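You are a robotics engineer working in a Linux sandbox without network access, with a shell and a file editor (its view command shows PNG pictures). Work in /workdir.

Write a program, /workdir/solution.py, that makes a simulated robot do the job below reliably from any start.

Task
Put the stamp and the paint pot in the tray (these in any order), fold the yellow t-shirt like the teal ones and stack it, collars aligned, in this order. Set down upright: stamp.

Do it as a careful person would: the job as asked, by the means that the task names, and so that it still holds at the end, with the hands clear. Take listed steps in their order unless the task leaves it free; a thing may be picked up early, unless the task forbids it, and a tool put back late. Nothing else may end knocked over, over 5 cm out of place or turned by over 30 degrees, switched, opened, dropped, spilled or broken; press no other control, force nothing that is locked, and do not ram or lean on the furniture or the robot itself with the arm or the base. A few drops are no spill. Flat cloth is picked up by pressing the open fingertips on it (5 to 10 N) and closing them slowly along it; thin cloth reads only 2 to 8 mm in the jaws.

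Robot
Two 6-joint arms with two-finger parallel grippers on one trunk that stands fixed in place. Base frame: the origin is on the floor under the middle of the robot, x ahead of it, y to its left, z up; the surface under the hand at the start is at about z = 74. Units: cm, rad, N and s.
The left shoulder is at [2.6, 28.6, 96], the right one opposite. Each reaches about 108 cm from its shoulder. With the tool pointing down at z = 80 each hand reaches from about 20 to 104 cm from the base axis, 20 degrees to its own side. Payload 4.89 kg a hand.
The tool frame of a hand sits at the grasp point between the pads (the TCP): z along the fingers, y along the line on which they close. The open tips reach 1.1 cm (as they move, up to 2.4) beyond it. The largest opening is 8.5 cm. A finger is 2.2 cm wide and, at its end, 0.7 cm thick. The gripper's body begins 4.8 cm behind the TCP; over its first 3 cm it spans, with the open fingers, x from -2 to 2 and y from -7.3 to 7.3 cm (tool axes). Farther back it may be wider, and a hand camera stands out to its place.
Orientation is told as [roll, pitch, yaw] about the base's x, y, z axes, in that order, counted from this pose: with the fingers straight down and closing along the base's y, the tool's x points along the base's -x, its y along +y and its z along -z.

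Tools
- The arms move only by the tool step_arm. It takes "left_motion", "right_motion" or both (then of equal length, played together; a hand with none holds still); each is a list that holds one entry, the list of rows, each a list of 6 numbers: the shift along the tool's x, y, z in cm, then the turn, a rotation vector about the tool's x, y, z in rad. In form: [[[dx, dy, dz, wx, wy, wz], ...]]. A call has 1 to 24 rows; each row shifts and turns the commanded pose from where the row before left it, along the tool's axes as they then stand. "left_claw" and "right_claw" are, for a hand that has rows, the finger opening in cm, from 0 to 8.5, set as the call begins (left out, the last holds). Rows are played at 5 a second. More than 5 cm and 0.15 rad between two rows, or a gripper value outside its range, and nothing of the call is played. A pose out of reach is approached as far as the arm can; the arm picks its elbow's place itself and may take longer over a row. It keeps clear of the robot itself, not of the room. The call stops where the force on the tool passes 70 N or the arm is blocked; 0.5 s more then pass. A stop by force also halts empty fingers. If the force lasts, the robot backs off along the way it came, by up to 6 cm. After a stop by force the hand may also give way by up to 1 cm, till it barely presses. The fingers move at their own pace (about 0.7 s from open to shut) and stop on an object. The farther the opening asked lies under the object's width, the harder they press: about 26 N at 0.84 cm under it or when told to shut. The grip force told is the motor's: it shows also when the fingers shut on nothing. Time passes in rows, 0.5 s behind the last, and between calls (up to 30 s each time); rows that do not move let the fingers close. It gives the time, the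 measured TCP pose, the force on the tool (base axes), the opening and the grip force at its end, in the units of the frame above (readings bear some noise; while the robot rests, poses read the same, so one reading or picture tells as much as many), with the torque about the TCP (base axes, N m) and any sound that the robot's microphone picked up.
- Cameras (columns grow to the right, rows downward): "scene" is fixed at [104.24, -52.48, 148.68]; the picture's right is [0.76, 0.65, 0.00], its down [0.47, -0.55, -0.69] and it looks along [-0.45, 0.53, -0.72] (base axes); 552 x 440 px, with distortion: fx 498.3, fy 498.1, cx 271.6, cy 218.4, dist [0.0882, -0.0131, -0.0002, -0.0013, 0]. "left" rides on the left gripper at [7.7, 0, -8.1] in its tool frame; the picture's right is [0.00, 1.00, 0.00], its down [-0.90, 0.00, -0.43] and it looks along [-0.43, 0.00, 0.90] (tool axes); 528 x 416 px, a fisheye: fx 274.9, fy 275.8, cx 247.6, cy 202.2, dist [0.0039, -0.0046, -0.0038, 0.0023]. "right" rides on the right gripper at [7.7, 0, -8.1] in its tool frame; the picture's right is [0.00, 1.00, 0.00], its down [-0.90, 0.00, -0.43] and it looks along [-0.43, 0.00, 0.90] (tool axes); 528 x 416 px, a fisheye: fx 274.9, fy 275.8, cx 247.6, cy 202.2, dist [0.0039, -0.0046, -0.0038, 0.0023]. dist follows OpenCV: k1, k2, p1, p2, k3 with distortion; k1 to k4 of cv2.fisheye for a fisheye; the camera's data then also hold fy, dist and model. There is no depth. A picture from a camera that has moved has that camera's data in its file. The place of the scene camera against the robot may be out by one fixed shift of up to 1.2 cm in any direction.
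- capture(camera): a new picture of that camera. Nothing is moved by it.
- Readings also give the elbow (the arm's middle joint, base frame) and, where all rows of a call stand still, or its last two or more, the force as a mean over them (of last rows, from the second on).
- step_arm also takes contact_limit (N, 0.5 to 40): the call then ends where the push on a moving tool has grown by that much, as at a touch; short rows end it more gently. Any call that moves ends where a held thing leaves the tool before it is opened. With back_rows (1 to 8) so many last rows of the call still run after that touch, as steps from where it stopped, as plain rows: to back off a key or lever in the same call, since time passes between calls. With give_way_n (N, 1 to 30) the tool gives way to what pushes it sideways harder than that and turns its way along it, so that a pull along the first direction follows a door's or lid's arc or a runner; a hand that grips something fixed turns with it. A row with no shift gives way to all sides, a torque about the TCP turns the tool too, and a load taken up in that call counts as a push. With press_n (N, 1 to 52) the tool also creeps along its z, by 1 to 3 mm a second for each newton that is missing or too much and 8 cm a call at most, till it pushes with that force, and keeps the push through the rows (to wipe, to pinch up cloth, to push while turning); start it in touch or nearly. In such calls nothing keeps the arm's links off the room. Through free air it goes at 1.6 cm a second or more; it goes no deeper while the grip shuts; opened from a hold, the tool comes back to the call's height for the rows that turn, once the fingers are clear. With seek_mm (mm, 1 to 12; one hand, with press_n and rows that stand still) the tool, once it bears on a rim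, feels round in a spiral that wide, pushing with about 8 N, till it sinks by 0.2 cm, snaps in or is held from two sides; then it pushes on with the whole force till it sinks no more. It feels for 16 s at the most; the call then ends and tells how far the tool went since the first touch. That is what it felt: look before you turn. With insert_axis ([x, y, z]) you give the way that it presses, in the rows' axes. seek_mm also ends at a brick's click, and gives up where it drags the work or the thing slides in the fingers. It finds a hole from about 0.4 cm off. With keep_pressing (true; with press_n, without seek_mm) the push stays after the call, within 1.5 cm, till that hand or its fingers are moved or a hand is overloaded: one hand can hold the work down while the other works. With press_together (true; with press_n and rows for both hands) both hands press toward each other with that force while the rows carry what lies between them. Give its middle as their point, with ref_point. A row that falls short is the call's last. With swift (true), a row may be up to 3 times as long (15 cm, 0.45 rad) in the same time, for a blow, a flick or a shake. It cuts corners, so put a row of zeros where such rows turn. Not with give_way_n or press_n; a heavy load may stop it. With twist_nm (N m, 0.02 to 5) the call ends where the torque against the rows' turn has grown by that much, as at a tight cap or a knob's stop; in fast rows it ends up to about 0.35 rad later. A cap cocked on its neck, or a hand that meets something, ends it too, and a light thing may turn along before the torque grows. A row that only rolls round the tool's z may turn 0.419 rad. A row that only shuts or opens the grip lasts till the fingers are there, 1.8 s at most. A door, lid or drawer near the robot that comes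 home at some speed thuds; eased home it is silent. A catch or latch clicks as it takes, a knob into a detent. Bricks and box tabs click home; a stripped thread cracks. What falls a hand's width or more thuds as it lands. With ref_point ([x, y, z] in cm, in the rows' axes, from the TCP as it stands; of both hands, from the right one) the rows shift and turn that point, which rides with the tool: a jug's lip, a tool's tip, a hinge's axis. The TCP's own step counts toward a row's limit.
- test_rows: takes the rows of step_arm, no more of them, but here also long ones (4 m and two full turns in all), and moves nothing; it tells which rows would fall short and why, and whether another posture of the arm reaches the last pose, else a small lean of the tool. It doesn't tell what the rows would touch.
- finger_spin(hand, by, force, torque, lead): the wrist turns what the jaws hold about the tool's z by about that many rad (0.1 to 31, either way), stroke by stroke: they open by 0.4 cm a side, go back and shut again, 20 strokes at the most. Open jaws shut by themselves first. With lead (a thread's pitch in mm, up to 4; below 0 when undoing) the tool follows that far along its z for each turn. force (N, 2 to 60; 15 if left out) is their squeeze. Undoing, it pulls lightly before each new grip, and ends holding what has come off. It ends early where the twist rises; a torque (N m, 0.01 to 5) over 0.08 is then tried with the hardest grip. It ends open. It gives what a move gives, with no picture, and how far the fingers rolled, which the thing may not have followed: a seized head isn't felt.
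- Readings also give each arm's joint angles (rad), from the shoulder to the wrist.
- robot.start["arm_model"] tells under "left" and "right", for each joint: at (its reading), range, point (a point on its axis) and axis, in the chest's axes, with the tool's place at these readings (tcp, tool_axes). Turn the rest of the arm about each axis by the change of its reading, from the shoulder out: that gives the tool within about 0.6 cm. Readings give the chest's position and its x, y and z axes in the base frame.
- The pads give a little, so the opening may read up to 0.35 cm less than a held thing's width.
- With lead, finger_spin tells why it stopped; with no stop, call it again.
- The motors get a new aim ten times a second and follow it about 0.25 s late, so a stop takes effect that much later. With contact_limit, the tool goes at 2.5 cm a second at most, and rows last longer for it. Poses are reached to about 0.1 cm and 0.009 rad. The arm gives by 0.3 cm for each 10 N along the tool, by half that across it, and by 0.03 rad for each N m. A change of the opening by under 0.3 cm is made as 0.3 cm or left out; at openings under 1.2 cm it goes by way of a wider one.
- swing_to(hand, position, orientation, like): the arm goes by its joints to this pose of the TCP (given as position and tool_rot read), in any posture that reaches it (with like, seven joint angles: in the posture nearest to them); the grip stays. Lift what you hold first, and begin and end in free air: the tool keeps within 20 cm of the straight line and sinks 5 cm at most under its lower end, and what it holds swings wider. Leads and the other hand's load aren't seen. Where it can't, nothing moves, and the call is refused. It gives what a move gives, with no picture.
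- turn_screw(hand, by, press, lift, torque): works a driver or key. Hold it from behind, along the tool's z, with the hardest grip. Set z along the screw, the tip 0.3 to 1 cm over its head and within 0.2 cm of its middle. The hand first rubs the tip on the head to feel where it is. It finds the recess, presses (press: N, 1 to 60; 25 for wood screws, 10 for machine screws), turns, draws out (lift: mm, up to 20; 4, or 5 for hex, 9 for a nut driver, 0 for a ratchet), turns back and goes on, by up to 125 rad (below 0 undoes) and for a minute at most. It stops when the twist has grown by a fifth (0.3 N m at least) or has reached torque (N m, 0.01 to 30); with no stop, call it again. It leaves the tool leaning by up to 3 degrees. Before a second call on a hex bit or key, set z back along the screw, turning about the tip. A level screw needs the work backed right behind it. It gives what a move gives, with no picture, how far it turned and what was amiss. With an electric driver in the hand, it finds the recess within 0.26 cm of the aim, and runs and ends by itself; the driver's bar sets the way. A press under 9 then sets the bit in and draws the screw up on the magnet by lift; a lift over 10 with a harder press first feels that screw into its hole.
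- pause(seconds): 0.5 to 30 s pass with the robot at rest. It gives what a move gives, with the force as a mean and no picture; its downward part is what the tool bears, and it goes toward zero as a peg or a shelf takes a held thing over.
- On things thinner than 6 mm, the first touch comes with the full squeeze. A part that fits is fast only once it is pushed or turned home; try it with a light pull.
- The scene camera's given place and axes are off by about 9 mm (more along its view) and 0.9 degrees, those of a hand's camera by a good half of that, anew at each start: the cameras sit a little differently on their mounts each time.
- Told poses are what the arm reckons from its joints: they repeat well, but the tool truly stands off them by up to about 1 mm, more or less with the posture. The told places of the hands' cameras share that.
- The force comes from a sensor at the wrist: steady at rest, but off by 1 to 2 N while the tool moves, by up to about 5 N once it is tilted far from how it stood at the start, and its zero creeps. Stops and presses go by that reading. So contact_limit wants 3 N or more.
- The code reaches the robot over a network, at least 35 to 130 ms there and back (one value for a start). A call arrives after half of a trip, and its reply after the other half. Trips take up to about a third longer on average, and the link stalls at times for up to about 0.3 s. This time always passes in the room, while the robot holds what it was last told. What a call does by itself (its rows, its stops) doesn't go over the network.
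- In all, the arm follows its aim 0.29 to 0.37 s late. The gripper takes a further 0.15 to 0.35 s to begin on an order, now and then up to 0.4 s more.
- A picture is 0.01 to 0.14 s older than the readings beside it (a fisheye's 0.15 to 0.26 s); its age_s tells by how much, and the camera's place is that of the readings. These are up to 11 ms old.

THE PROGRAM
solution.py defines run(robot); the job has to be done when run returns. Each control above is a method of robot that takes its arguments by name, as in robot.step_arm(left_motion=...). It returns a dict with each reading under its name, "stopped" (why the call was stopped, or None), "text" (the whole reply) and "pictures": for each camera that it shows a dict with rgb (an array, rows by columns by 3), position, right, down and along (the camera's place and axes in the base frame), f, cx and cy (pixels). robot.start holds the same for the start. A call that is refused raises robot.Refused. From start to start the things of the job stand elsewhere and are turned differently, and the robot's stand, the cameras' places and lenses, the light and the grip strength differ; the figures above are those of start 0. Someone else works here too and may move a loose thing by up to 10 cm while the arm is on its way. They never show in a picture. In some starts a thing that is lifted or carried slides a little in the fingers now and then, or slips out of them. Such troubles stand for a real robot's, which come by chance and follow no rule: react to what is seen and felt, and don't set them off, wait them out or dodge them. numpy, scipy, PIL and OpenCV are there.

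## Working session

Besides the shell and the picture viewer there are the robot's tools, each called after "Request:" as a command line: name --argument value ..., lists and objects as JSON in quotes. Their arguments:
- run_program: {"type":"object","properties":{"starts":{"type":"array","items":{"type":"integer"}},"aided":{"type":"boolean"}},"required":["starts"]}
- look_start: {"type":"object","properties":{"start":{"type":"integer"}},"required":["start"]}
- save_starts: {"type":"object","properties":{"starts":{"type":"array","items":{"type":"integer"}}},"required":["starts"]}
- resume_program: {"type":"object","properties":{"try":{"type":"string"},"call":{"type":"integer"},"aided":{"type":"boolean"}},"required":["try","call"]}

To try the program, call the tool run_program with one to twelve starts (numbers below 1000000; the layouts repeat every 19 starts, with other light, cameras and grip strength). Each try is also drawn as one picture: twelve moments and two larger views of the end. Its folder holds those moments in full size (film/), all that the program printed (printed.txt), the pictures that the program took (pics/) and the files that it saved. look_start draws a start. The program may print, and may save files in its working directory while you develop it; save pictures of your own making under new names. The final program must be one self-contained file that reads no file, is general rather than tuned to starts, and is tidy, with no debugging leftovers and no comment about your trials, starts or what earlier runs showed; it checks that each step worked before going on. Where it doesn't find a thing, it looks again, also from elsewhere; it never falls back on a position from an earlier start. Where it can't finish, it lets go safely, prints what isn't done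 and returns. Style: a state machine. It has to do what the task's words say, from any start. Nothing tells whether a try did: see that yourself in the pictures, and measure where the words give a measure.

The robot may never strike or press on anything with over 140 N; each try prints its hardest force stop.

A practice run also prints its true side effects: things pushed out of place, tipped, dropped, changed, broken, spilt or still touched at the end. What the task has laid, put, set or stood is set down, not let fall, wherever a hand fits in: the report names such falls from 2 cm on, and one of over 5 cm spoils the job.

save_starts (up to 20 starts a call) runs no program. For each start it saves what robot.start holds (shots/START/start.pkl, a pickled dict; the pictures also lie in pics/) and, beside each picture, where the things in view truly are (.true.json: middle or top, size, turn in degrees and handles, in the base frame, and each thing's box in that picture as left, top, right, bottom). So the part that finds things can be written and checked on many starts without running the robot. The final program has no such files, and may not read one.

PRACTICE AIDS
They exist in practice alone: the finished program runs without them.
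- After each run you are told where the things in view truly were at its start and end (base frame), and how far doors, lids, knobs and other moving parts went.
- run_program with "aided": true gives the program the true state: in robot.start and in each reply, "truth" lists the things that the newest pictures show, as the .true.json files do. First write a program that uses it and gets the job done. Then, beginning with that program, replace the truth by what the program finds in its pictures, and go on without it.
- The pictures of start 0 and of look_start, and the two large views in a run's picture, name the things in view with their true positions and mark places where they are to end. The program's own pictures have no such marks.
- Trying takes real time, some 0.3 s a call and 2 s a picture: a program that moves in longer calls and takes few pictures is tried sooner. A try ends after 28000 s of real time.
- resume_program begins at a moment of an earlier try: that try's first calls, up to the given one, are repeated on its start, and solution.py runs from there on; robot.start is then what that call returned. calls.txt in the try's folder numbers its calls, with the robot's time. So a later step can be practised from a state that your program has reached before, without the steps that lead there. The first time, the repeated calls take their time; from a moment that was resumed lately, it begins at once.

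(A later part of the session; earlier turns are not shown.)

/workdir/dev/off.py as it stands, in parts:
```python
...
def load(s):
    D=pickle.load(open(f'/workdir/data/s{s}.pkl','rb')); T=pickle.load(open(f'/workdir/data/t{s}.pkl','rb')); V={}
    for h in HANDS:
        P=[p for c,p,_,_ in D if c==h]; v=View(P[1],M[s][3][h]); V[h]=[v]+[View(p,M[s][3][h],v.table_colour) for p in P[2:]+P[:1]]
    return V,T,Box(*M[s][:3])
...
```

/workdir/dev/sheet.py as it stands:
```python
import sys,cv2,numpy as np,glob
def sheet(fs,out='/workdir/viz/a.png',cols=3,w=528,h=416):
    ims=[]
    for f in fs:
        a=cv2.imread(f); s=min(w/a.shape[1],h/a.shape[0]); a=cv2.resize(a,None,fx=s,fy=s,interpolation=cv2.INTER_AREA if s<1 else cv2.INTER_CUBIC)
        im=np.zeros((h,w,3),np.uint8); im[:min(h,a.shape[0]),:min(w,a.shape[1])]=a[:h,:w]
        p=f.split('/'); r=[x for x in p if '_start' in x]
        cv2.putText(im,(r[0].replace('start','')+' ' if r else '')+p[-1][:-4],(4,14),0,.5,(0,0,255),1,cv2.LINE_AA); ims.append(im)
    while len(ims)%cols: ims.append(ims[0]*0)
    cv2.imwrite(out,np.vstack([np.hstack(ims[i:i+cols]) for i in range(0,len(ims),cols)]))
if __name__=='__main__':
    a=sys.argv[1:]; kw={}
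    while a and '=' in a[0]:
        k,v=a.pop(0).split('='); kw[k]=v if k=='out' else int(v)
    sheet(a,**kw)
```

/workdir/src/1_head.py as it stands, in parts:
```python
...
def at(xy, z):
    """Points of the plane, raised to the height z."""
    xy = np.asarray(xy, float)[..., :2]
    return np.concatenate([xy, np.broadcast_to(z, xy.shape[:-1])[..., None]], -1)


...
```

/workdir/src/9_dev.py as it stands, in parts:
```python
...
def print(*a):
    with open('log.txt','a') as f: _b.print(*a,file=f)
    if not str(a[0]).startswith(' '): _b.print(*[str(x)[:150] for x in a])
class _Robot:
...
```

Request:
run_program --starts '[19,20,21,24,25,28,30,32,33,34,36,37]' --aided true

```text
start 19: the program ran to its end; ended at 547 s after 264 calls; force stops 0; side effects: none; picture: runs/032_start19/film.png
truly, at the start (base frame, cm): stamp middle [85.9, -7.9, 77.1], turned 109.0 degrees; tray top [77.3, 10.6, 74.4], turned -85.0 degrees; paint pot middle [76.7, -4.3, 76.7], turned 123.0 degrees; yellow t-shirt middle [88.8, -23.2, 77.0], its own corners (two of the hem, then the upper outer ends) [[81.1, -21.0, 74.2], [87.6, -26.1, 74.5], [87.4, -31.8, 74.1], [83.5, -14.2, 74.1]], the middle of its top edge [98.7, -25.9, 74.9], 18% lying open; tray middle [77.3, 10.6, 75.1], turned -85.0 degrees
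truly, at the end (base frame, cm): stamp middle [82.3, 11.9, 77.5], turned 166.0 degrees; tray top [77.3, 11.4, 74.4], turned -84.0 degrees; paint pot middle [72.8, 10.9, 77.1], turned 123.0 degrees; yellow t-shirt middle [82.8, -4.4, 75.4], its own corners (two of the hem, then the upper outer ends) [[90.4, -0.4, 74.9], [92.7, -12.9, 74.7], [86.3, -6.9, 74.6], [83.0, 5.6, 75.3]], the middle of its top edge [91.2, -5.9, 77.6], 26% lying open
fetch_pile: the right hand fell short of its goal
fetch_pile: the right hand fell short of its goal
fetch_pile: the right hand fell short of its goal
fetch_pile: the right hand fell short of its goal
fetch_pile: the right hand fell short of its goal
fetch_pile: the right hand fell short of its goal
fetch_pile: the right hand fell short of its goal
fetch_pile: the right hand fell short of its goal
fetch_pile: the right hand fell short of its goal
fetch_pile: the right hand fell short of its goal
fetch_pile: the right hand fell short of its goal
fetch_pile: the right hand fell short of its goal
fetch_pile: the right hand fell short of its goal
fetch_pile: the right hand fell short of its goal
fetch_pile: the right hand fell short of its goal
fetch_pile: the right hand fell short of its goal
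fetch_pile: the right hand fell short of its goal
fetch_pile: the right hand fell short of its goal
fetch_pile: the right hand fell short of its goal
fetch_pile: the right hand fell short of its goal
Giving up 'fetch_pile' after 20 attempts.
Not done: the yellow t-shirt is not folded and stacked neatly

start 20: the program ran to its end; ended at 825 s after 329 calls; force stops 0; side effects: none; picture: runs/032_start20/film.png
truly, at the start (base frame, cm): stamp middle [84.9, 32.8, 77.1], turned 99.0 degrees; tray top [76.0, 62.0, 74.4], turned -90.0 degrees; paint pot middle [68.0, 41.4, 76.7], turned 71.0 degrees; yellow t-shirt middle [82.8, 15.7, 77.0], its own corners (two of the hem, then the upper outer ends) [[74.9, 14.4, 74.2], [82.9, 12.6, 74.5], [85.1, 7.4, 74.1], [74.1, 21.6, 74.1]], the middle of its top edge [92.8, 17.4, 74.9], 18% lying open; tray middle [76.0, 62.0, 75.1], turned -90.0 degrees; folded teal t-shirt middle [89.0, -15.5, 77.1], turned -110.0 degrees; folded teal t-shirt middle [89.7, -16.4, 75.0], turned -113.0 degrees
truly, at the end (base frame, cm): stamp middle [80.5, 62.0, 77.5], turned 156.0 degrees; tray top [76.0, 62.0, 74.4], turned -90.0 degrees; paint pot middle [71.6, 62.0, 77.1], turned 71.0 degrees; yellow t-shirt middle [85.6, 25.2, 74.5], its own corners (two of the hem, then the upper outer ends) [[79.9, 29.0, 74.1], [96.0, 54.0, 74.2], [62.0, 36.7, 74.9], [98.0, 0.5, 74.8]], the middle of its top edge [72.0, 10.2, 74.2], 73% lying open; folded teal t-shirt middle [89.0, -15.5, 77.1], turned -110.0 degrees; folded teal t-shirt middle [89.7, -16.4, 75.0], turned -113.0 degrees; tray middle [76.0, 62.0, 75.1], turned -90.0 degrees
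fold_sides: the left hand fell short of its goal
lay_again: the left hand fell short of its goal
lay_again: a move was stopped: stopped in row 12 (left hand): the arm was blocked (arm near the other arm); the commanded pose is now the measured one
lay_again: the fingers do not get hold of the cloth
Not done: the yellow t-shirt is not folded and stacked neatly

start 21: the program ran to its end; ended at 401 s after 193 calls; force stops 0; side effects: none; picture: runs/032_start21/film.png
truly, at the start (base frame, cm): stamp middle [72.3, -4.1, 77.1], turned -27.0 degrees; tray top [76.0, 22.0, 74.4], turned -90.0 degrees; paint pot middle [80.4, 1.3, 76.7], turned -103.0 degrees; yellow t-shirt middle [84.1, -27.5, 77.0], its own corners (two of the hem, then the upper outer ends) [[76.2, -26.0, 74.2], [83.2, -30.4, 74.5], [83.5, -36.1, 74.1], [78.0, -19.0, 74.1]], the middle of its top edge [94.2, -29.3, 74.9], 18% lying open; tray middle [76.0, 22.0, 75.1], turned -90.0 degrees
truly, at the end (base frame, cm): stamp middle [69.3, 20.2, 77.5], turned -30.0 degrees; tray top [73.9, 19.7, 74.4], turned -94.0 degrees; paint pot middle [78.4, 19.5, 77.1], turned -105.0 degrees; yellow t-shirt middle [75.2, -10.5, 74.2], its own corners (two of the hem, then the upper outer ends) [[100.9, 7.0, 75.0], [99.3, -27.6, 75.2], [62.8, -36.2, 74.8], [62.8, 15.6, 75.5]], the middle of its top edge [56.2, -10.4, 70.3], 97% lying open; tray middle [73.9, 19.7, 75.1], turned -94.0 degrees; folded teal t-shirt middle [82.1, -54.5, 77.1], turned -85.0 degrees; folded teal t-shirt middle [83.5, -54.8, 75.0], turned -87.0 degrees
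he left hand fell short of its goal
letting go: the left hand fell short of its goal
gather: the right hand fell short of its goal
letting go: the left hand fell short of its goal
gather: the right hand fell short of its goal
letting go: the left hand fell short of its goal
gather: the right hand fell short of its goal
letting go: the left hand fell short of its goal
gather: the right hand fell short of its goal
letting go: the left hand fell short of its goal
gather: the right hand fell short of its goal
letting go: the left hand fell short of its goal
gather: the right hand fell short of its goal
letting go: the left hand fell short of its goal
gather: the right hand fell short of its goal
letting go: the left hand fell short of its goal
gather: the right hand fell short of its goal
letting go: the left hand fell short of its goal
gather: the right hand fell short of its goal
letting go: the left hand fell short of its goal
gather: the right hand fell short of its goal
letting go: the left hand fell short of its goal
Giving up 'gather' after 12 attempts.
check_tray: the left hand fell short of its goal
letting go: the left hand fell short of its goal
check_tray: the left hand fell short of its goal
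letting go: the left hand fell short of its goal
check_tray: the left hand fell short of its goal
letting go: the left hand fell short of its goal
check_tray: the left hand fell short of its goal
letting go: the left hand fell short of its goal
check_tray: the left hand fell short of its goal
letting go: the left hand fell short of its goal
check_tray: the left hand fell short of its goal
letting go: the left hand fell short of its goal
check_tray: the left hand fell short of its goal
letting go: the left hand fell short of its goal
check_tray: the left hand fell short of its goal
letting go: the left hand fell short of its goal
check_tray: the left hand fell short of its goal
letting go: the left hand fell short of its goal
check_tray: the left hand fell short of its goal
letting go: the left hand fell short of its goal
check_tray: the left hand fell short of its goal
letting go: the left hand fell short of its goal
check_tray: the left hand fell short of its goal
letting go: the left hand fell short of its goal
check_tray: the left hand fell short of its goal
letting go: the left hand fell short of its goal
Giving up 'check_tray' after 16 attempts.
letting go: the left hand fell short of its goal
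Not done: the yellow t-shirt is not folded and stacked neatly

start 24: the program ran to its end; ended at 522 s after 257 calls; force stops 0; side effects: none; picture: runs/032_start24/film.png
truly, at the start (base frame, cm): stamp middle [82.2, -8.1, 77.1], turned 162.0 degrees; tray top [76.0, 22.0, 74.4], turned -90.0 degrees; paint pot middle [91.1, 1.3, 76.7], turned -12.0 degrees; yellow t-shirt middle [82.6, -26.3, 77.0], its own corners (two of the hem, then the upper outer ends) [[74.7, -25.2, 74.2], [81.9, -29.3, 74.4], [82.5, -35.0, 74.1], [76.0, -18.2, 74.1]], the middle of its top edge [92.8, -27.5, 74.9], 18% lying open; tray middle [76.0, 22.0, 75.1], turned -90.0 degrees
truly, at the end (base frame, cm): stamp middle [80.5, 22.0, 77.5], turned 156.0 degrees; tray top [76.0, 22.0, 74.4], turned -90.0 degrees; paint pot middle [71.7, 22.2, 77.1], turned -5.0 degrees; yellow t-shirt middle [78.4, -11.2, 75.2], its own corners (two of the hem, then the upper outer ends) [[85.2, -7.1, 75.2], [86.4, -16.5, 74.6], [83.4, -6.2, 75.7], [82.1, -15.0, 74.9]], the middle of its top edge [91.8, -10.0, 74.2], 29% lying open
fetch_pile: the right hand fell short of its goal
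fetch_pile: the right hand fell short of its goal
fetch_pile: the right hand fell short of its goal
fetch_pile: the right hand fell short of its goal
fetch_pile: the right hand fell short of its goal
fetch_pile: the right hand fell short of its goal
fetch_pile: the right hand fell short of its goal
fetch_pile: the right hand fell short of its goal
fetch_pile: the right hand fell short of its goal
fetch_pile: the right hand fell short of its goal
fetch_pile: the right hand fell short of its goal
fetch_pile: the right hand fell short of its goal
fetch_pile: the right hand fell short of its goal
fetch_pile: the right hand fell short of its goal
fetch_pile: the right hand fell short of its goal
fetch_pile: the right hand fell short of its goal
fetch_pile: the right hand fell short of its goal
fetch_pile: the right hand fell short of its goal
fetch_pile: the right hand fell short of its goal
fetch_pile: the right hand fell short of its goal
Giving up 'fetch_pile' after 20 attempts.
Not done: the yellow t-shirt is not folded and stacked neatly

start 25: the program ran to its end; ended at 382 s after 181 calls; force stops 0; side effects: none; picture: runs/032_start25/film.png
truly, at the start (base frame, cm): stamp middle [72.9, 44.6, 77.1], turned -134.0 degrees; tray top [81.0, 57.0, 74.4], turned -90.0 degrees; paint pot middle [82.7, 34.0, 76.7], turned -6.0 degrees; yellow t-shirt middle [79.2, 8.0, 77.0], its own corners (two of the hem, then the upper outer ends) [[72.2, 12.0, 74.2], [77.4, 5.5, 74.5], [75.9, 0.1, 74.1], [76.2, 18.1, 74.1]], the middle of its top edge [88.2, 3.1, 74.9], 18% lying open
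truly, at the end (base frame, cm): stamp middle [76.5, 57.1, 77.5], turned -117.0 degrees; tray top [81.0, 57.0, 74.4], turned -90.0 degrees; paint pot middle [85.8, 57.1, 77.1], turned -7.0 degrees; yellow t-shirt middle [77.0, -20.4, 79.5], its own corners (two of the hem, then the upper outer ends) [[78.4, -26.8, 78.3], [83.7, -25.6, 79.8], [76.3, -26.6, 79.9], [74.9, -12.9, 78.2]], the middle of its top edge [91.1, -15.1, 78.2], 32% lying open; folded teal t-shirt middle [79.9, -19.5, 77.1], turned -80.0 degrees; folded teal t-shirt middle [81.2, -19.3, 75.0], turned -83.0 degrees
survey: the tray is not seen
survey: the tray is not seen
put_away: the stamp is not between the fingers
Done.

start 28: the program ran to its end; ended at 694 s after 307 calls; force stops 0; side effects: none; picture: runs/032_start28/film.png
truly, at the start (base frame, cm): stamp middle [69.6, -1.1, 77.1], turned -84.0 degrees; tray top [81.0, 32.0, 74.4], turned -90.0 degrees; paint pot middle [84.2, -0.5, 76.7], turned 88.0 degrees; yellow t-shirt middle [90.2, -12.8, 77.0], its own corners (two of the hem, then the upper outer ends) [[83.5, -8.2, 74.2], [88.1, -15.1, 74.5], [86.1, -20.5, 74.1], [88.1, -2.5, 74.1]], the middle of its top edge [98.6, -18.5, 74.9], 17% lying open
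truly, at the end (base frame, cm): stamp middle [76.7, 32.2, 77.5], turned -84.0 degrees; tray top [81.0, 32.0, 74.4], turned -90.0 degrees; paint pot middle [85.7, 32.1, 77.1], turned 131.0 degrees; yellow t-shirt middle [83.0, -1.3, 75.4], its own corners (two of the hem, then the upper outer ends) [[92.5, 7.6, 74.6], [91.7, -8.9, 74.7], [86.2, 1.1, 74.5], [85.3, -4.8, 75.1]], the middle of its top edge [90.4, -0.3, 76.5], 27% lying open
lay_again: the left hand fell short of its goal
fetch_pile: the right hand fell short of its goal
fetch_pile: the right hand fell short of its goal
fetch_pile: the right hand fell short of its goal
fetch_pile: the right hand fell short of its goal
fetch_pile: the right hand fell short of its goal
fetch_pile: the right hand fell short of its goal
fetch_pile: the right hand fell short of its goal
fetch_pile: the right hand fell short of its goal
fetch_pile: the right hand fell short of its goal
fetch_pile: the right hand fell short of its goal
fetch_pile: the right hand fell short of its goal
fetch_pile: the right hand fell short of its goal
fetch_pile: the right hand fell short of its goal
fetch_pile: the right hand fell short of its goal
fetch_pile: the right hand fell short of its goal
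fetch_pile: the right hand fell short of its goal
fetch_pile: the right hand fell short of its goal
fetch_pile: the right hand fell short of its goal
fetch_pile: the right hand fell short of its goal
fetch_pile: the right hand fell short of its goal
Giving up 'fetch_pile' after 20 attempts.
Not done: the yellow t-shirt is not folded and stacked neatly

start 30: the program ran to its end; ended at 397 s after 228 calls; force stops 0; side effects: market tee on the floor; picture: runs/032_start30/film.png
truly, at the start (base frame, cm): stamp middle [92.1, -6.8, 77.1], turned 45.0 degrees; tray top [86.0, 12.0, 74.4], turned -90.0 degrees; paint pot middle [75.9, -8.3, 76.7], turned 167.0 degrees; yellow t-shirt middle [84.3, -36.4, 77.0], its own corners (two of the hem, then the upper outer ends) [[77.4, -32.3, 74.2], [82.5, -38.8, 74.5], [80.9, -44.3, 74.1], [81.4, -26.3, 74.1]], the middle of its top edge [93.2, -41.4, 74.9], 18% lying open; folded teal t-shirt middle [87.0, -66.7, 77.1], turned -86.0 degrees; folded teal t-shirt middle [88.3, -67.2, 75.0], turned -88.0 degrees
truly, at the end (base frame, cm): stamp middle [90.2, 12.6, 77.5], turned 51.0 degrees; tray top [85.6, 12.7, 74.4], turned -90.0 degrees; paint pot middle [81.3, 12.6, 77.1], turned 167.0 degrees; yellow t-shirt middle [58.1, -28.1, 1.7], its own corners (two of the hem, then the upper outer ends) [[68.9, -34.7, 0.4], [62.8, -34.1, 1.7], [33.2, -28.5, 1.0], [65.3, -29.6, 0.1]], the middle of its top edge [54.5, -36.1, 1.9], 31% lying open; tray middle [85.6, 12.7, 75.1], turned -90.0 degrees
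inspect: the yellow t-shirt is not seen whole
gather: the yellow t-shirt is not seen whole
gather: the yellow t-shirt is not seen whole
gather: the yellow t-shirt is not seen whole
gather: the yellow t-shirt is not seen whole
gather: the yellow t-shirt is not seen whole
gather: the yellow t-shirt is not seen whole
gather: the yellow t-shirt is not seen whole
gather: the yellow t-shirt is not seen whole
gather: the yellow t-shirt is not seen whole
gather: the yellow t-shirt is not seen whole
gather: the yellow t-shirt is not seen whole
Giving up 'gather' after 12 attempts.
Not done: the yellow t-shirt is not folded and stacked neatly

start 32: the program ran to its end; ended at 350 s after 186 calls; force stops 0; side effects: market tee on the floor; picture: runs/032_start32/film.png
truly, at the start (base frame, cm): stamp middle [85.0, 9.2, 77.1], turned -30.0 degrees; tray top [86.0, 32.0, 74.4], turned -90.0 degrees; paint pot middle [76.0, -5.7, 76.7], turned -142.0 degrees; yellow t-shirt middle [92.5, -16.2, 77.0], its own corners (two of the hem, then the upper outer ends) [[85.9, -11.6, 74.2], [90.4, -18.5, 74.5], [88.4, -23.8, 74.1], [90.3, -5.9, 74.1]], the middle of its top edge [100.9, -21.9, 74.9], 18% lying open
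truly, at the end (base frame, cm): stamp middle [88.3, 30.7, 77.5], turned -42.0 degrees; tray top [83.7, 30.9, 74.4], turned -92.0 degrees; paint pot middle [79.4, 30.9, 77.1], turned -143.0 degrees; yellow t-shirt middle [57.2, -26.4, 1.5], its own corners (two of the hem, then the upper outer ends) [[69.7, -31.3, 0.1], [64.1, -32.1, 1.8], [33.0, -26.7, 0.5], [63.9, -28.3, 0.1]], the middle of its top edge [52.6, -35.4, 1.3], 34% lying open
put_away: the stamp is not between the fingers
inspect: the yellow t-shirt is not seen whole
gather: the yellow t-shirt is not seen whole
gather: the yellow t-shirt is not seen whole
gather: the yellow t-shirt is not seen whole
gather: the yellow t-shirt is not seen whole
gather: the yellow t-shirt is not seen whole
gather: the yellow t-shirt is not seen whole
gather: the yellow t-shirt is not seen whole
gather: the yellow t-shirt is not seen whole
gather: the yellow t-shirt is not seen whole
gather: the yellow t-shirt is not seen whole
gather: the yellow t-shirt is not seen whole
Giving up 'gather' after 12 attempts.
Not done: the yellow t-shirt is not folded and stacked neatly

start 33: the program ran to its end; ended at 459 s after 234 calls; force stops 0; side effects: none; picture: runs/032_start33/film.png
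truly, at the start (base frame, cm): stamp middle [90.9, 16.0, 77.1], turned 140.0 degrees; tray top [86.0, 37.0, 74.4], turned -90.0 degrees; paint pot middle [77.1, 13.4, 76.7], turned -137.0 degrees; yellow t-shirt middle [93.1, -10.1, 77.0], its own corners (two of the hem, then the upper outer ends) [[86.1, -6.2, 74.2], [91.3, -12.6, 74.5], [89.9, -18.1, 74.1], [89.9, -0.1, 74.1]], the middle of its top edge [102.1, -14.9, 74.9], 17% lying open; tray middle [86.0, 37.0, 75.1], turned -90.0 degrees
truly, at the end (base frame, cm): stamp middle [90.7, 36.9, 77.5], turned 137.0 degrees; tray top [86.0, 37.0, 74.4], turned -90.0 degrees; paint pot middle [81.7, 37.1, 77.1], turned -137.0 degrees; yellow t-shirt middle [87.1, -1.3, 75.6], its own corners (two of the hem, then the upper outer ends) [[92.3, -0.1, 75.9], [92.7, -4.9, 74.9], [89.1, -3.2, 74.5], [85.5, 4.8, 74.9]], the middle of its top edge [95.5, -2.0, 77.9], 24% lying open
fetch_pile: the right hand fell short of its goal
fetch_pile: the right hand fell short of its goal
fetch_pile: the right hand fell short of its goal
fetch_pile: the right hand fell short of its goal
fetch_pile: the right hand fell short of its goal
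fetch_pile: the right hand fell short of its goal
fetch_pile: the right hand fell short of its goal
fetch_pile: the right hand fell short of its goal
fetch_pile: the right hand fell short of its goal
fetch_pile: the right hand fell short of its goal
fetch_pile: the right hand fell short of its goal
fetch_pile: the right hand fell short of its goal
fetch_pile: the right hand fell short of its goal
fetch_pile: the right hand fell short of its goal
fetch_pile: the right hand fell short of its goal
fetch_pile: the right hand fell short of its goal
fetch_pile: the right hand fell short of its goal
fetch_pile: the right hand fell short of its goal
fetch_pile: the right hand fell short of its goal
fetch_pile: the right hand fell short of its goal
Giving up 'fetch_pile' after 20 attempts.
Not done: the yellow t-shirt is not folded and stacked neatly

start 34: the program ran to its end; ended at 360 s after 166 calls; force stops 0; side effects: none; picture: runs/032_start34/film.png
truly, at the start (base frame, cm): stamp middle [69.9, 31.3, 77.1], turned -113.0 degrees; tray top [87.7, 22.7, 74.4], turned 13.0 degrees; paint pot middle [71.6, 18.0, 76.7], turned -120.0 degrees; yellow t-shirt middle [88.7, -6.3, 77.0], its own corners (two of the hem, then the upper outer ends) [[82.2, -1.5, 74.2], [86.5, -8.5, 74.5], [84.3, -13.8, 74.1], [86.9, 4.1, 74.1]], the middle of its top edge [96.9, -12.3, 74.9], 18% lying open; folded teal t-shirt middle [82.3, -38.5, 77.1], turned -64.0 degrees; folded teal t-shirt middle [83.6, -38.7, 75.0], turned -67.0 degrees; tray middle [87.7, 22.7, 75.1], turned 13.0 degrees
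truly, at the end (base frame, cm): stamp middle [86.6, 27.6, 77.5], turned -107.0 degrees; tray top [87.5, 23.2, 74.4], turned 12.0 degrees; paint pot middle [88.6, 18.8, 77.1], turned -119.0 degrees; yellow t-shirt middle [81.8, -38.9, 79.6], its own corners (two of the hem, then the upper outer ends) [[87.7, -27.9, 78.5], [89.8, -39.7, 79.3], [85.0, -43.2, 79.6], [81.0, -38.9, 79.3]], the middle of its top edge [92.2, -32.9, 78.3], 27% lying open; folded teal t-shirt middle [82.3, -38.5, 77.1], turned -64.0 degrees
put_away: the stamp is not between the fingers
Done.

start 36: the program ran to its end; ended at 762 s after 331 calls; force stops 0; side effects: market tee is still touched; picture: runs/032_start36/film.png
truly, at the start (base frame, cm): stamp middle [74.1, 12.0, 77.1], turned 46.0 degrees; tray top [76.0, 42.0, 74.4], turned -90.0 degrees; paint pot middle [85.6, 12.4, 76.7], turned 37.0 degrees; yellow t-shirt middle [80.4, -4.4, 77.0], its own corners (two of the hem, then the upper outer ends) [[72.8, -2.0, 74.2], [79.2, -7.2, 74.5], [78.8, -12.9, 74.1], [75.4, 4.8, 74.1]], the middle of its top edge [90.2, -7.4, 74.9], 18% lying open; tray middle [76.0, 42.0, 75.1], turned -90.0 degrees
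truly, at the end (base frame, cm): stamp middle [71.2, 41.7, 77.5], turned 103.0 degrees; tray top [76.0, 42.0, 74.4], turned -90.0 degrees; paint pot middle [80.6, 41.8, 77.1], turned 38.0 degrees; yellow t-shirt middle [91.9, 4.1, 75.8], its own corners (two of the hem, then the upper outer ends) [[76.9, 20.7, 75.0], [95.8, 27.5, 82.2], [83.5, 3.4, 76.1], [80.3, -14.5, 74.3]], the middle of its top edge [99.7, -16.5, 78.7], 54% lying open; folded teal t-shirt middle [78.7, -33.2, 77.1], turned -104.0 degrees; folded teal t-shirt middle [80.3, -37.3, 75.0], turned -99.0 degrees; tray middle [76.0, 42.0, 75.1], turned -90.0 degrees
survey: the tray is not seen
fold_sides: the fingers do not get hold of the cloth
fold_sides: the fingers do not get hold of the cloth
Not done: the yellow t-shirt is not folded and stacked neatly

start 37: the program ran to its end; ended at 712 s after 331 calls; force stops 0; side effects: none; picture: runs/032_start37/film.png
truly, at the start (base frame, cm): stamp middle [74.7, 12.2, 77.1], turned -119.0 degrees; tray top [81.0, 37.0, 74.4], turned -90.0 degrees; paint pot middle [81.4, 4.4, 76.7], turned -168.0 degrees; yellow t-shirt middle [88.3, -12.9, 77.0], its own corners (two of the hem, then the upper outer ends) [[80.9, -9.7, 74.2], [86.8, -15.5, 74.5], [85.9, -21.1, 74.1], [84.1, -3.2, 74.1]], the middle of its top edge [97.8, -16.7, 74.9], 18% lying open; tray middle [81.0, 37.0, 75.1], turned -90.0 degrees
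truly, at the end (base frame, cm): stamp middle [76.2, 37.2, 77.5], turned -119.0 degrees; tray top [81.0, 37.0, 74.4], turned -90.0 degrees; paint pot middle [85.5, 37.2, 77.1], turned -125.0 degrees; yellow t-shirt middle [82.5, -2.4, 75.3], its own corners (two of the hem, then the upper outer ends) [[92.7, 4.6, 74.4], [91.7, -11.3, 74.3], [87.6, -1.1, 74.5], [84.7, -6.3, 75.6]], the middle of its top edge [94.7, -0.7, 74.2], 29% lying open; folded teal t-shirt middle [85.1, -38.0, 77.1], turned -73.0 degrees
fold_sides: the cloth slipped out
fetch_pile: the right hand fell short of its goal
fetch_pile: the right hand fell short of its goal
fetch_pile: the right hand fell short of its goal
fetch_pile: the right hand fell short of its goal
fetch_pile: the right hand fell short of its goal
fetch_pile: the right hand fell short of its goal
fetch_pile: the right hand fell short of its goal
fetch_pile: the right hand fell short of its goal
fetch_pile: the right hand fell short of its goal
fetch_pile: the right hand fell short of its goal
fetch_pile: the right hand fell short of its goal
fetch_pile: the right hand fell short of its goal
fetch_pile: the right hand fell short of its goal
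fetch_pile: the right hand fell short of its goal
fetch_pile: the right hand fell short of its goal
fetch_pile: the right hand fell short of its goal
fetch_pile: the right hand fell short of its goal
fetch_pile: the right hand fell short of its goal
fetch_pile: the right hand fell short of its goal
fetch_pile: the right hand fell short of its goal
Giving up 'fetch_pile' after 20 attempts.
Not done: the yellow t-shirt is not folded and stacked neatly
```

```bash
cd /workdir && sed -i "s/if not str(a\[0\]).startswith(' '): _b.print/if str(a[0]).startswith(('Done','Not done')): _b.print/" src/9_dev.py && cat > dev/summ.py <<'E'
import sys,re
AB=dict(survey='S',check_tray='ct',put_away='put',make_room='',gather='G',inspect='',lay_again='L',fold_sides='fs',fold_half='FH',check_packet='cp',fetch_pile='fp',stack='ST',check_stack='cs',return_tray='rt',return_pile='rp')
for run in sys.argv[1:]:
    out=[]
    for l in open(run+'/log.txt'):
        if m:=re.match(r' == (\w+) @(\d+) t=\d+ real (\d+) ?(.*)',l):
            a=AB.get(m[1],m[1])
            if a: out.append(a+(re.sub(r'\D','',m[4]) if a=='L' else '')+('@'+m[2] if a in('G','L','FH','ST') or (a=='fs' and not out[-1].startswith('fs')) else ''))
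        elif m:=re.match(r'   drape .* match (\S+)',l): out[-1]+='~'+m[1][2:]
        elif m:=re.match(r' == end t=(\d+) real (\d+)',l): out.append(f'end {m[1]}/{m[2]}')
        elif not l.startswith(' '): out.append('!'+l.strip().split(': ',1)[-1][:34].replace('the ','').replace(' ','_'))
    o=[]
    for x in out:
        if not (len(o)>3 and o[-2]==o[-4]==x and o[-1]==o[-3]) and not(len(o)>3 and o[-2]==x and o[-1]==o[-3]==o[-5 if len(o)>4 else -3]): o.append(x)
    print(run.split('start')[1]+':',' '.join(o).replace('S ct put ct put ct','..')[:520])
E
python3 dev/summ.py runs/032_*; for s in 19 24 28 33 37; do grep -m1 -A0 "   pile" runs/032_start$s/log.txt; grep -A3 -m1 "   pile" runs/032_start$s/log.txt | grep -v "   pile" | cut -c1-220; done
```

```text
19: S ct put ct ct G@43 L21@69 L31@79 L01@89 L32@99 fs@109 fs fs FH@133 cp fp !right_hand_fell_short_of_its_g fp !right_hand_fell_short_of_its_g !right_hand_fell_short_of_its_g fp !right_hand_fell_short_of_its_g fp fp !right_hand_fell_short_of_its_g fp !right_hand_fell_short_of_its_g !right_hand_fell_short_of_its_g fp !right_hand_fell_short_of_its_g fp fp !right_hand_fell_short_of_its_g fp !right_hand_fell_short_of_its_g !right_hand_fell_short_of_its_g fp !right_hand_fell_short_of_its_g fp fp !right_hand_fell_short_of_
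20: S ct put ct ct G@35 L01@61 L32@71 fs@81 fs !left_hand_fell_short_of_its_go G@97 L32@123 G@133 L30@159 L20@169 L21@179 !left_hand_fell_short_of_its_go G@180 L30@207 L20@217 L21@227 !a_move_was_stopped:_stopped_in_row G@228 G@255 L30@285 !fingers_do_not_get_hold_of_the G@303 !yellow_t-shirt_is_not_folded_a end 825/4540
21: S ct put ct ct G@35 L21@61 L31@71 !a_move_was_stopped:_stopped_in_row G@81 L20@107 L01@117 L32@127 fs@137 !left_hand_fell_short_of_its_go !left_hand_fell_short_of_its_go G@146 !right_hand_fell_short_of_its_g !left_hand_fell_short_of_its_go G@148 !right_hand_fell_short_of_its_g !left_hand_fell_short_of_its_go G@150 !right_hand_fell_short_of_its_g !left_hand_fell_short_of_its_go G@152 !right_hand_fell_short_of_its_g !left_hand_fell_short_of_its_go G@154 !right_hand_fell_short_of_its_g !left_hand_fell_short_of_its_go 
24: S ct put ct ct G@35 L03@64 L02@74 L01@84 L32@94 fs@104 fs fs FH@134 cp fp !right_hand_fell_short_of_its_g fp !right_hand_fell_short_of_its_g !right_hand_fell_short_of_its_g fp !right_hand_fell_short_of_its_g fp fp !right_hand_fell_short_of_its_g fp !right_hand_fell_short_of_its_g !right_hand_fell_short_of_its_g fp !right_hand_fell_short_of_its_g fp fp !right_hand_fell_short_of_its_g fp !right_hand_fell_short_of_its_g !right_hand_fell_short_of_its_g fp !right_hand_fell_short_of_its_g fp fp !right_hand_fell_short_of_
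25: S !tray_is_not_seen S !tray_is_not_seen ct put !stamp_is_not_between_finge ct put ct put G@62 L01@88 L32@98 fs@108 fs fs FH@132 cp fp ST@153 cs ST@166 cs rt rp ct !Done. end 382/2502
28: S ct put ct ct G@35 L10@61 L12@71 !left_hand_fell_short_of_its_go G@72 L01@98 L32@108 L20@118 L21@128 L31@138 L01@148 L32@158 fs@168 fs FH@184 cp fp !right_hand_fell_short_of_its_g fp !right_hand_fell_short_of_its_g !right_hand_fell_short_of_its_g fp !right_hand_fell_short_of_its_g fp fp !right_hand_fell_short_of_its_g fp !right_hand_fell_short_of_its_g !right_hand_fell_short_of_its_g fp !right_hand_fell_short_of_its_g fp fp !right_hand_fell_short_of_its_g fp !right_hand_fell_short_of_its_g !right_hand_fell_short_o
30: S ct put ct ct G@45 L21@74 L31@84 !yellow_t-shirt_is_not_seen_who G@102 !yellow_t-shirt_is_not_seen_who G@112 !yellow_t-shirt_is_not_seen_who G@122 !yellow_t-shirt_is_not_seen_who G@132 !yellow_t-shirt_is_not_seen_who G@142 !yellow_t-shirt_is_not_seen_who G@152 !yellow_t-shirt_is_not_seen_who G@162 !yellow_t-shirt_is_not_seen_who G@172 !yellow_t-shirt_is_not_seen_who G@182 !yellow_t-shirt_is_not_seen_who G@192 !yellow_t-shirt_is_not_seen_who G@202 !yellow_t-shirt_is_not_seen_who !Giving_up_'gather'_after_12_attemp 
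32: S ct put !stamp_is_not_between_finge ct put ct put G@44 L21@70 L31@80 !yellow_t-shirt_is_not_seen_who G@96 !yellow_t-shirt_is_not_seen_who G@104 !yellow_t-shirt_is_not_seen_who G@112 !yellow_t-shirt_is_not_seen_who G@120 !yellow_t-shirt_is_not_seen_who G@128 !yellow_t-shirt_is_not_seen_who G@136 !yellow_t-shirt_is_not_seen_who G@144 !yellow_t-shirt_is_not_seen_who G@152 !yellow_t-shirt_is_not_seen_who G@160 !yellow_t-shirt_is_not_seen_who G@168 !yellow_t-shirt_is_not_seen_who G@176 !yellow_t-shirt_is_not_seen_who !
33: S ct put ct ct G@35 L01@61 L32@71 fs@81 fs fs FH@111 cp fp !right_hand_fell_short_of_its_g fp !right_hand_fell_short_of_its_g !right_hand_fell_short_of_its_g fp !right_hand_fell_short_of_its_g fp fp !right_hand_fell_short_of_its_g fp !right_hand_fell_short_of_its_g !right_hand_fell_short_of_its_g fp !right_hand_fell_short_of_its_g fp fp !right_hand_fell_short_of_its_g fp !right_hand_fell_short_of_its_g !right_hand_fell_short_of_its_g fp !right_hand_fell_short_of_its_g fp fp !right_hand_fell_short_of_its_g fp !right
34: S ct put ct !stamp_is_not_between_finge ct put ct G@52 L01@78 L32@88 fs@98 fs fs FH@122 cp fp ST@143 cs rt rt rp ct !Done. end 360/2328
36: S !tray_is_not_seen S ct put ct put G@44 L01@70 L32@80 fs@90 !fingers_do_not_get_hold_of_the G@113 G@139 G@169 L01@196 L32@206 fs@216 !fingers_do_not_get_hold_of_the G@239 L12@268 G@278 G@304 !yellow_t-shirt_is_not_folded_a end 762/4636
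37: S ct put ct ct G@35 L10@61 L12@71 L13@81 L03@91 L02@101 L01@111 L32@121 fs@131 !cloth_slipped_out G@145 L01@171 L32@182 fs@192 fs FH@208 cp fp !right_hand_fell_short_of_its_g fp !right_hand_fell_short_of_its_g !right_hand_fell_short_of_its_g fp !right_hand_fell_short_of_its_g fp fp !right_hand_fell_short_of_its_g fp !right_hand_fell_short_of_its_g !right_hand_fell_short_of_its_g fp !right_hand_fell_short_of_its_g fp fp !right_hand_fell_short_of_its_g fp !right_hand_fell_short_of_its_g !right_hand_fell_short_of_its_
   pile [ 87.  -50.3] 30.0 goal [ 81.  -38.8] 30.0
  #155 [361 +3.1 r3] l [ 56.3  20.1 105.9] F[-0.5 -0.3 -0.6] g3.0 r [ 94.4 -64.7  88.1] F[ 0.1  0.2 -1.7] g0.0 
   TEXT ['right hand out of reach, approached as far as the arm can: row 9 (row 9: joint 3 at its end (1 is at the shoulder); short by 0.5 cm and 0.035 rad)']
fetch_pile: the right hand fell short of its goal
   pile [ 75.2 -56.6] 7.0 goal [ 70.5 -47.7] 7.0
  #156 [352 +3.1 r3] l [ 56.   20.1 105.7] F[-0.3  0.2  0.3] g3.01 r [ 82.5 -71.5  85.8] F[-0.1  0.1 -0.7] g0.0 
   TEXT ['right hand out of reach, approached as far as the arm can: row 10 (row 10: joint 3 at its end (1 is at the shoulder); short by 2.7 cm and 0.07 rad)']
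fetch_pile: the right hand fell short of its goal
   pile [ 91.8 -45.5] -27.0 goal [ 84.  -30.4] -12.0
  #206 [500 +3.7 r3] l [ 56.   19.9 105.8] F[1.4 0.3 0.7] g3.0 r [ 94.2 -64.1  86.8] F[ 1.3  0.5 -0.2] g0.0 
   TEXT ['right hand out of reach, approached as far as the arm can: row 13 (row 13: joint 3 at its end (1 is at the shoulder); short by 0.6 cm and 0.035 rad)']
fetch_pile: the right hand fell short of its goal
   pile [ 91.2 -43.3] 0.0 goal [ 85.2 -31.7] 0.0
  #133 [293 +2.7 r3] l [ 56.   19.8 105.8] F[ 0.6 -0.1 -0.3] g2.96 r [ 98.2 -58.9  88.3] F[-2.2  0.6 -0.6] g0.0 
   TEXT ['right hand out of reach, approached as far as the arm can: row 9 (row 9: joint 3 at its end (1 is at the shoulder); short by 0.6 cm and 0.052 rad)']
fetch_pile: the right hand fell short of its goal
   pile [ 84.8 -38.2] 17.0 goal [ 83.9 -36.4] 17.0
  #230 [548 +2.9 r2] l [ 56.1  20.  105.8] F[-0.2  0.   0.3] g2.99 r [ 92.  -52.9  87.1] F[ 0.3  0.6 -0.1] g0.0 
   TEXT ['right hand out of reach, approached as far as the arm can: row 9 (row 9: joint 3 at its end (1 is at the shoulder); short by 1.0 cm and 0.052 rad)']
fetch_pile: the right hand fell short of its goal
```

```bash
cd /workdir && cat > dev/at.sh <<'E'
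#!/bin/bash
# at.sh run from to : log lines between call numbers
awk -v a=$2 -v b=$3 '{ if (match($0,/^  #[0-9]+/)) n=substr($0,4,RLENGTH-3)+0; else if (match($0,/@[0-9]+/)) n=substr($0,RSTART+1,RLENGTH-1)+0; if (n>=a && n<=b) print }' /workdir/runs/$1/log.txt | grep -v "^   truth\|^   teal\|^   cloth" | sed -E 's/ \[[0-9]+ \+[0-9.]+ r[0-9]+\]//; s/ +/ /g; s/\[ /[/g; s/ \]/]/g; s/out of reach, approached as far as the arm can: row [0-9]+//; s/ \(1 is at the shoulder\)//' | { [ -z "$4" ] && sed -E 's/ F\[[^]]*\]//g' || cat; } | cut -c1-170
E
chmod +x dev/at.sh; echo 20; dev/at.sh 032_start20 90 97; dev/at.sh 032_start20 179 180;  dev/at.sh 032_start20 227 228; echo 21; dev/at.sh 032_start21 71 81; dev/at.sh 032_start21 137 148; echo 28; dev/at.sh 032_start28 71 72
python3 - <<'E'
import pickle,glob,numpy as np
s=pickle.load(open(glob.glob('/workdir/shots/0/start.pkl')[0],'rb')); m=s['arm_model']['right']
for k,v in m.items():
    if isinstance(v,list) and isinstance(v[0],dict):
        for j in v: print(j)
    else: print(k,v)
E
```

```text
20
 #90 l [55.7 32.6 105.6] g3.0 r [61. -1.3 76.9] g4.04 
 #91 r [61. -1.2 76.5] g4.12 press_n 
 #92 r [61. -1.2 76.8] g0.36 press_n 
 #93 r [60. 21.7 77.3] g0.36 
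 #94 r [59.9 21.8 77.1] g3.04 
 #95 r [59.8 22.7 81.7] g3.04 
 == fold_sides @95 t=216 real 1401 
 #96 l [55.8 32.7 105.5] g8.48 r [59.8 22.7 85.5] g3.04 
 TEXT ['right hand  (row 2: the arm would meet the other arm; short by 3.0 cm and 0.0 rad)']
fold_sides: the left hand fell short of its goal
 #97 r [59.9 22.8 89.] g3.04 
 == make_room @97 t=219 real 1404 
 == gather @97 t=219 real 1404 
 == lay_again @179 t=446 real 2898 (2, 1)
 pinch {'left': array([95.7, 53.1]), 'right': array([63.5, 38.])}
 #180 l [91.7 49.6 93.2] g4.04 r [58.7 29.6 90.3] g4.04 
 TEXT ['left hand  (row 12: the arm would meet the other arm; short by 2.9 cm and 0.035 rad)', 'right hand out of reach, approached as far as the arm can: row 12 (row 12:
lay_again: the left hand fell short of its goal
 == make_room @180 t=450 real 2900 
 == gather @180 t=450 real 2900 
 == lay_again @227 t=574 real 3444 (2, 1)
 pinch {'left': array([96.9, 52.7]), 'right': array([63.3, 38.1])}
 #228 l [89.1 46.3 97.4] g4.04 r [57.9 22.7 92.9] g4.0 stopped in row 12 (left hand): the arm was blocked (arm near the other arm); the commanded
 TEXT ['left hand  (row 12: the arm would meet the other arm; short by 2.1 cm and 0.017 rad)', 'right hand out of reach, approached as far as the arm can: row 12 (row 12:
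lay_again: a move was stopped: stopped in row 12 (left hand): the arm was blocked (arm near the other arm); the commanded pose is now the measured one
 == make_room @228 t=578 real 3448 
 == gather @228 t=578 real 3448 
21
 == lay_again @71 t=152 real 1048 (3, 1)
 pinch {'left': array([74.4, 15.1]), 'right': array([97.9, -30.4])}
 #72 l [74.4 15.1 76.6] g4.44 r [98. -30.4 76.9] g4.01 
 #73 l [74.5 15.2 76.5] g4.44 r [98. -30.4 76.5] g4.03 press_n 
 #74 l [74.3 15.1 76.6] g2.95 r [98. -30.5 76.7] g0.41 press_n 
 #75 l [75. 14.1 83.7] g2.95 r [94.4 -30.5 83.5] g0.41 stopped in row 3 (left hand): the held thing left the tool; the commanded pose is now the 
lay_again: a move was stopped: stopped in row 3 (left hand): the held thing left the tool; the commanded pose is now the measured one
 #76 l [56. 20. 106.] g4.99 
 #77 l [55.9 30.7 106.] g4.99 r [81.4 -13.3 97.2] g0.41 
 #78 l [55.9 30.7 106.] g4.99 r [84. -13.4 89.] g0.41 
 #79 r [84.1 -13.4 77.8] g0.41 contact_limit stopped in row 3 (right hand): the force on the tool changed by as much as was asked; the 
 #80 r [84.1 -13.4 77.7] g3.41 
 #81 r [84. -13.4 88.8] g3.41 
 == make_room @81 t=183 real 1352 
 == gather @81 t=183 real 1352 
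 == fold_sides @137 t=340 real 2572 
 #138 l [56. 23.4 106.] g2.52 r [65.3 -10.6 121.9] g8.52 
 pinch {'left': array([63.9, 15.1])}
 #140 l [64. 15.3 77.5] g4.32 r [55.9 -20. 106.1] g8.52 
 #141 l [63.9 15.2 77.] g4.37 press_n 
 #142 l [63.8 15.1 77.] g2.69 press_n 
 #143 l [63.3 -15. 77.2] g2.69 
 #144 l [63.3 -15.1 77.2] g3.05 
 #145 l [63.3 -16.1 77.8] g3.05 
 TEXT ['left hand  (row 2: the arm would meet the other arm; short by 2.0 cm and 0.0 rad)']
fold_sides: the left hand fell short of its goal
 #146 l [63.3 -16.1 77.8] g3.05 
 TEXT ['left hand  (row 1: the arm would meet the other arm; short by 3.7 cm and 0.0 rad)']
letting go: the left hand fell short of its goal
 == make_room @146 t=359 real 2638 
 == gather @146 t=359 real 2638 
 #147 l [63.3 -16.1 77.8] g3.05 r [55.9 -20. 106.1] g8.52 
 TEXT ['left hand  (row 1: the arm would meet the other arm; short by 3.7 cm and 0.0 rad)']
gather: the right hand fell short of its goal
 #148 l [63.3 -16.1 77.8] g3.05 
 TEXT ['left hand  (row 1: the arm would meet the other arm; short by 3.7 cm and 0.0 rad)']
letting go: the left hand fell short of its goal
 == make_room @148 t=361 real 2640 
 == gather @148 t=361 real 2640 
28
 == lay_again @71 t=153 real 1002 (1, 2)
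 pinch {'left': array([102.3, 18.1]), 'right': array([68.1, 15.9])}
 #72 l [93.2 19.4 90.8] g3.96 r [68.2 13.8 92.9] g4.0 
 TEXT ['right hand  (row 9: the arm would meet the other arm; short by 0.6 cm and 0.0 rad)']
lay_again: the left hand fell short of its goal
 == make_room @72 t=158 real 1006 
 == gather @72 t=158 real 1006 
at [-0.09966, 0.233, 0.0, 1.42035, 1.65335, 1.57097, -0.09948]
range [[-2.96706, 2.96706], [-1.65806, 1.95477], [0.0, 0.0], [0.03491, 2.86234], [-1.15192, 4.76475], [-2.96706, 2.96706], [-3.05433, 3.05433]]
point [[6.0, -42.0, 0.0], [7.37, -28.27, 0.0], [7.37, -28.27, 0.0], [15.83, -42.28, 41.35], [54.71, -46.16, 38.12], [55.97, -33.53, 38.12], [65.92, -34.52, 28.12]]
axis [[0.0, 0.0, 1.0], [0.0994, 0.995, 0.0], [0.0, 0.0, 0.0], [0.0994, 0.995, 0.0], [-0.0994, -0.995, 0.0], [-0.995, 0.0994, 0.0001], [-0.0001, -0.0002, -1.0]]
slides [False, False, False, False, False, False, False]
tcp [65.92, -34.52, 13.91]
tool_axes [[-1.0, 0.0001, 0.0001], [0.0001, 1.0, -0.0002], [-0.0001, -0.0002, -1.0]]
```

```bash
cd /workdir && dev/at.sh 032_start30 84 92 F; grep "drape\|flat" runs/032_start30/log.txt runs/032_start32/log.txt | cut -c1-150; ls runs/032_start30/film; python3 dev/sheet.py cols=5 w=320 h=276 $(ls runs/032_start30/c0[78]*inspect.png runs/032_start32/c0[78]*inspect.png) $(ls runs/032_start30/film/*scene* | sed -n 7p) $(ls runs/032_start36/c*fold_sides.png | head -4) runs/032_start21/c139_fold_sides.png
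```

```text
 == lay_again @84 t=171 real 1156 (3, 1)
 pinch {'left': array([81.9, 22.2]), 'right': array([104.7, -22.6])}
 #85 l [82.1 22.3 77.3] F[3.3 1.1 10.] g4.35 r [104.7 -22.5 76.9] F[-1. -0.7 -0.9] g3.97 
 #86 l [82. 22.3 76.8] F[1.8 0.3 5.1] g4.44 r [105.2 -22.6 76.5] F[-2.2 -0.2 5.2] g4.0 press_n 
 #87 l [82. 22.3 76.8] F[-0.1 -0.1 6.3] g2.84 r [105.3 -22.6 76.7] F[0.3 1.7 7.] g0.29 press_n 
 #88 l [75.2 16.5 123.7] F[-0.2 0. -0.5] g2.84 r [75.5 -25.5 123.5] F[0. 0. -1.] g0.29 
 #89 l [75.2 23.9 123.8] F[-0.2 -0.1 -0.1] g2.84 r [75.5 -32.9 123.6] F[-0.4 0. -1.2] g0.29 contact_limit 
 #90 l [102.1 22.9 77.] F[-0.3 -0.2 0.2] g2.84 r [102.1 -32.1 76.8] F[-1.4 -1.3 1.5] g0.29 
 #91 l [102.1 22.9 77.] F[0. -0.3 0.2] g2.52 r [102.1 -32.1 76.9] F[-0.4 -0.4 3.5] g2.49 
 #92 l [100.9 23. 80.8] F[0.2 -0.5 0.5] g2.49 r [101.2 -32. 80.5] F[-0.5 -0.7 -0.8] g2.49 
 == inspect @92 t=194 real 1363 
runs/032_start30/log.txt:   drape [[ 47.3 -13.8]
runs/032_start30/log.txt:   drape [[47.3 10.3]
runs/032_start32/log.txt:   drape [[ 47.3  13.8]
runs/032_start32/log.txt:   drape [[47.3 10.3]
00_0s.png
01_27s.png
02_43s.png
03_65s.png
04_92s.png
05_116s.png
06_149s.png
07_176s.png
08_222s.png
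09_280s.png
10_332s.png
11_397s.pngls: cannot access 'runs/032_start30/film/*scene*': No such file or directory
```

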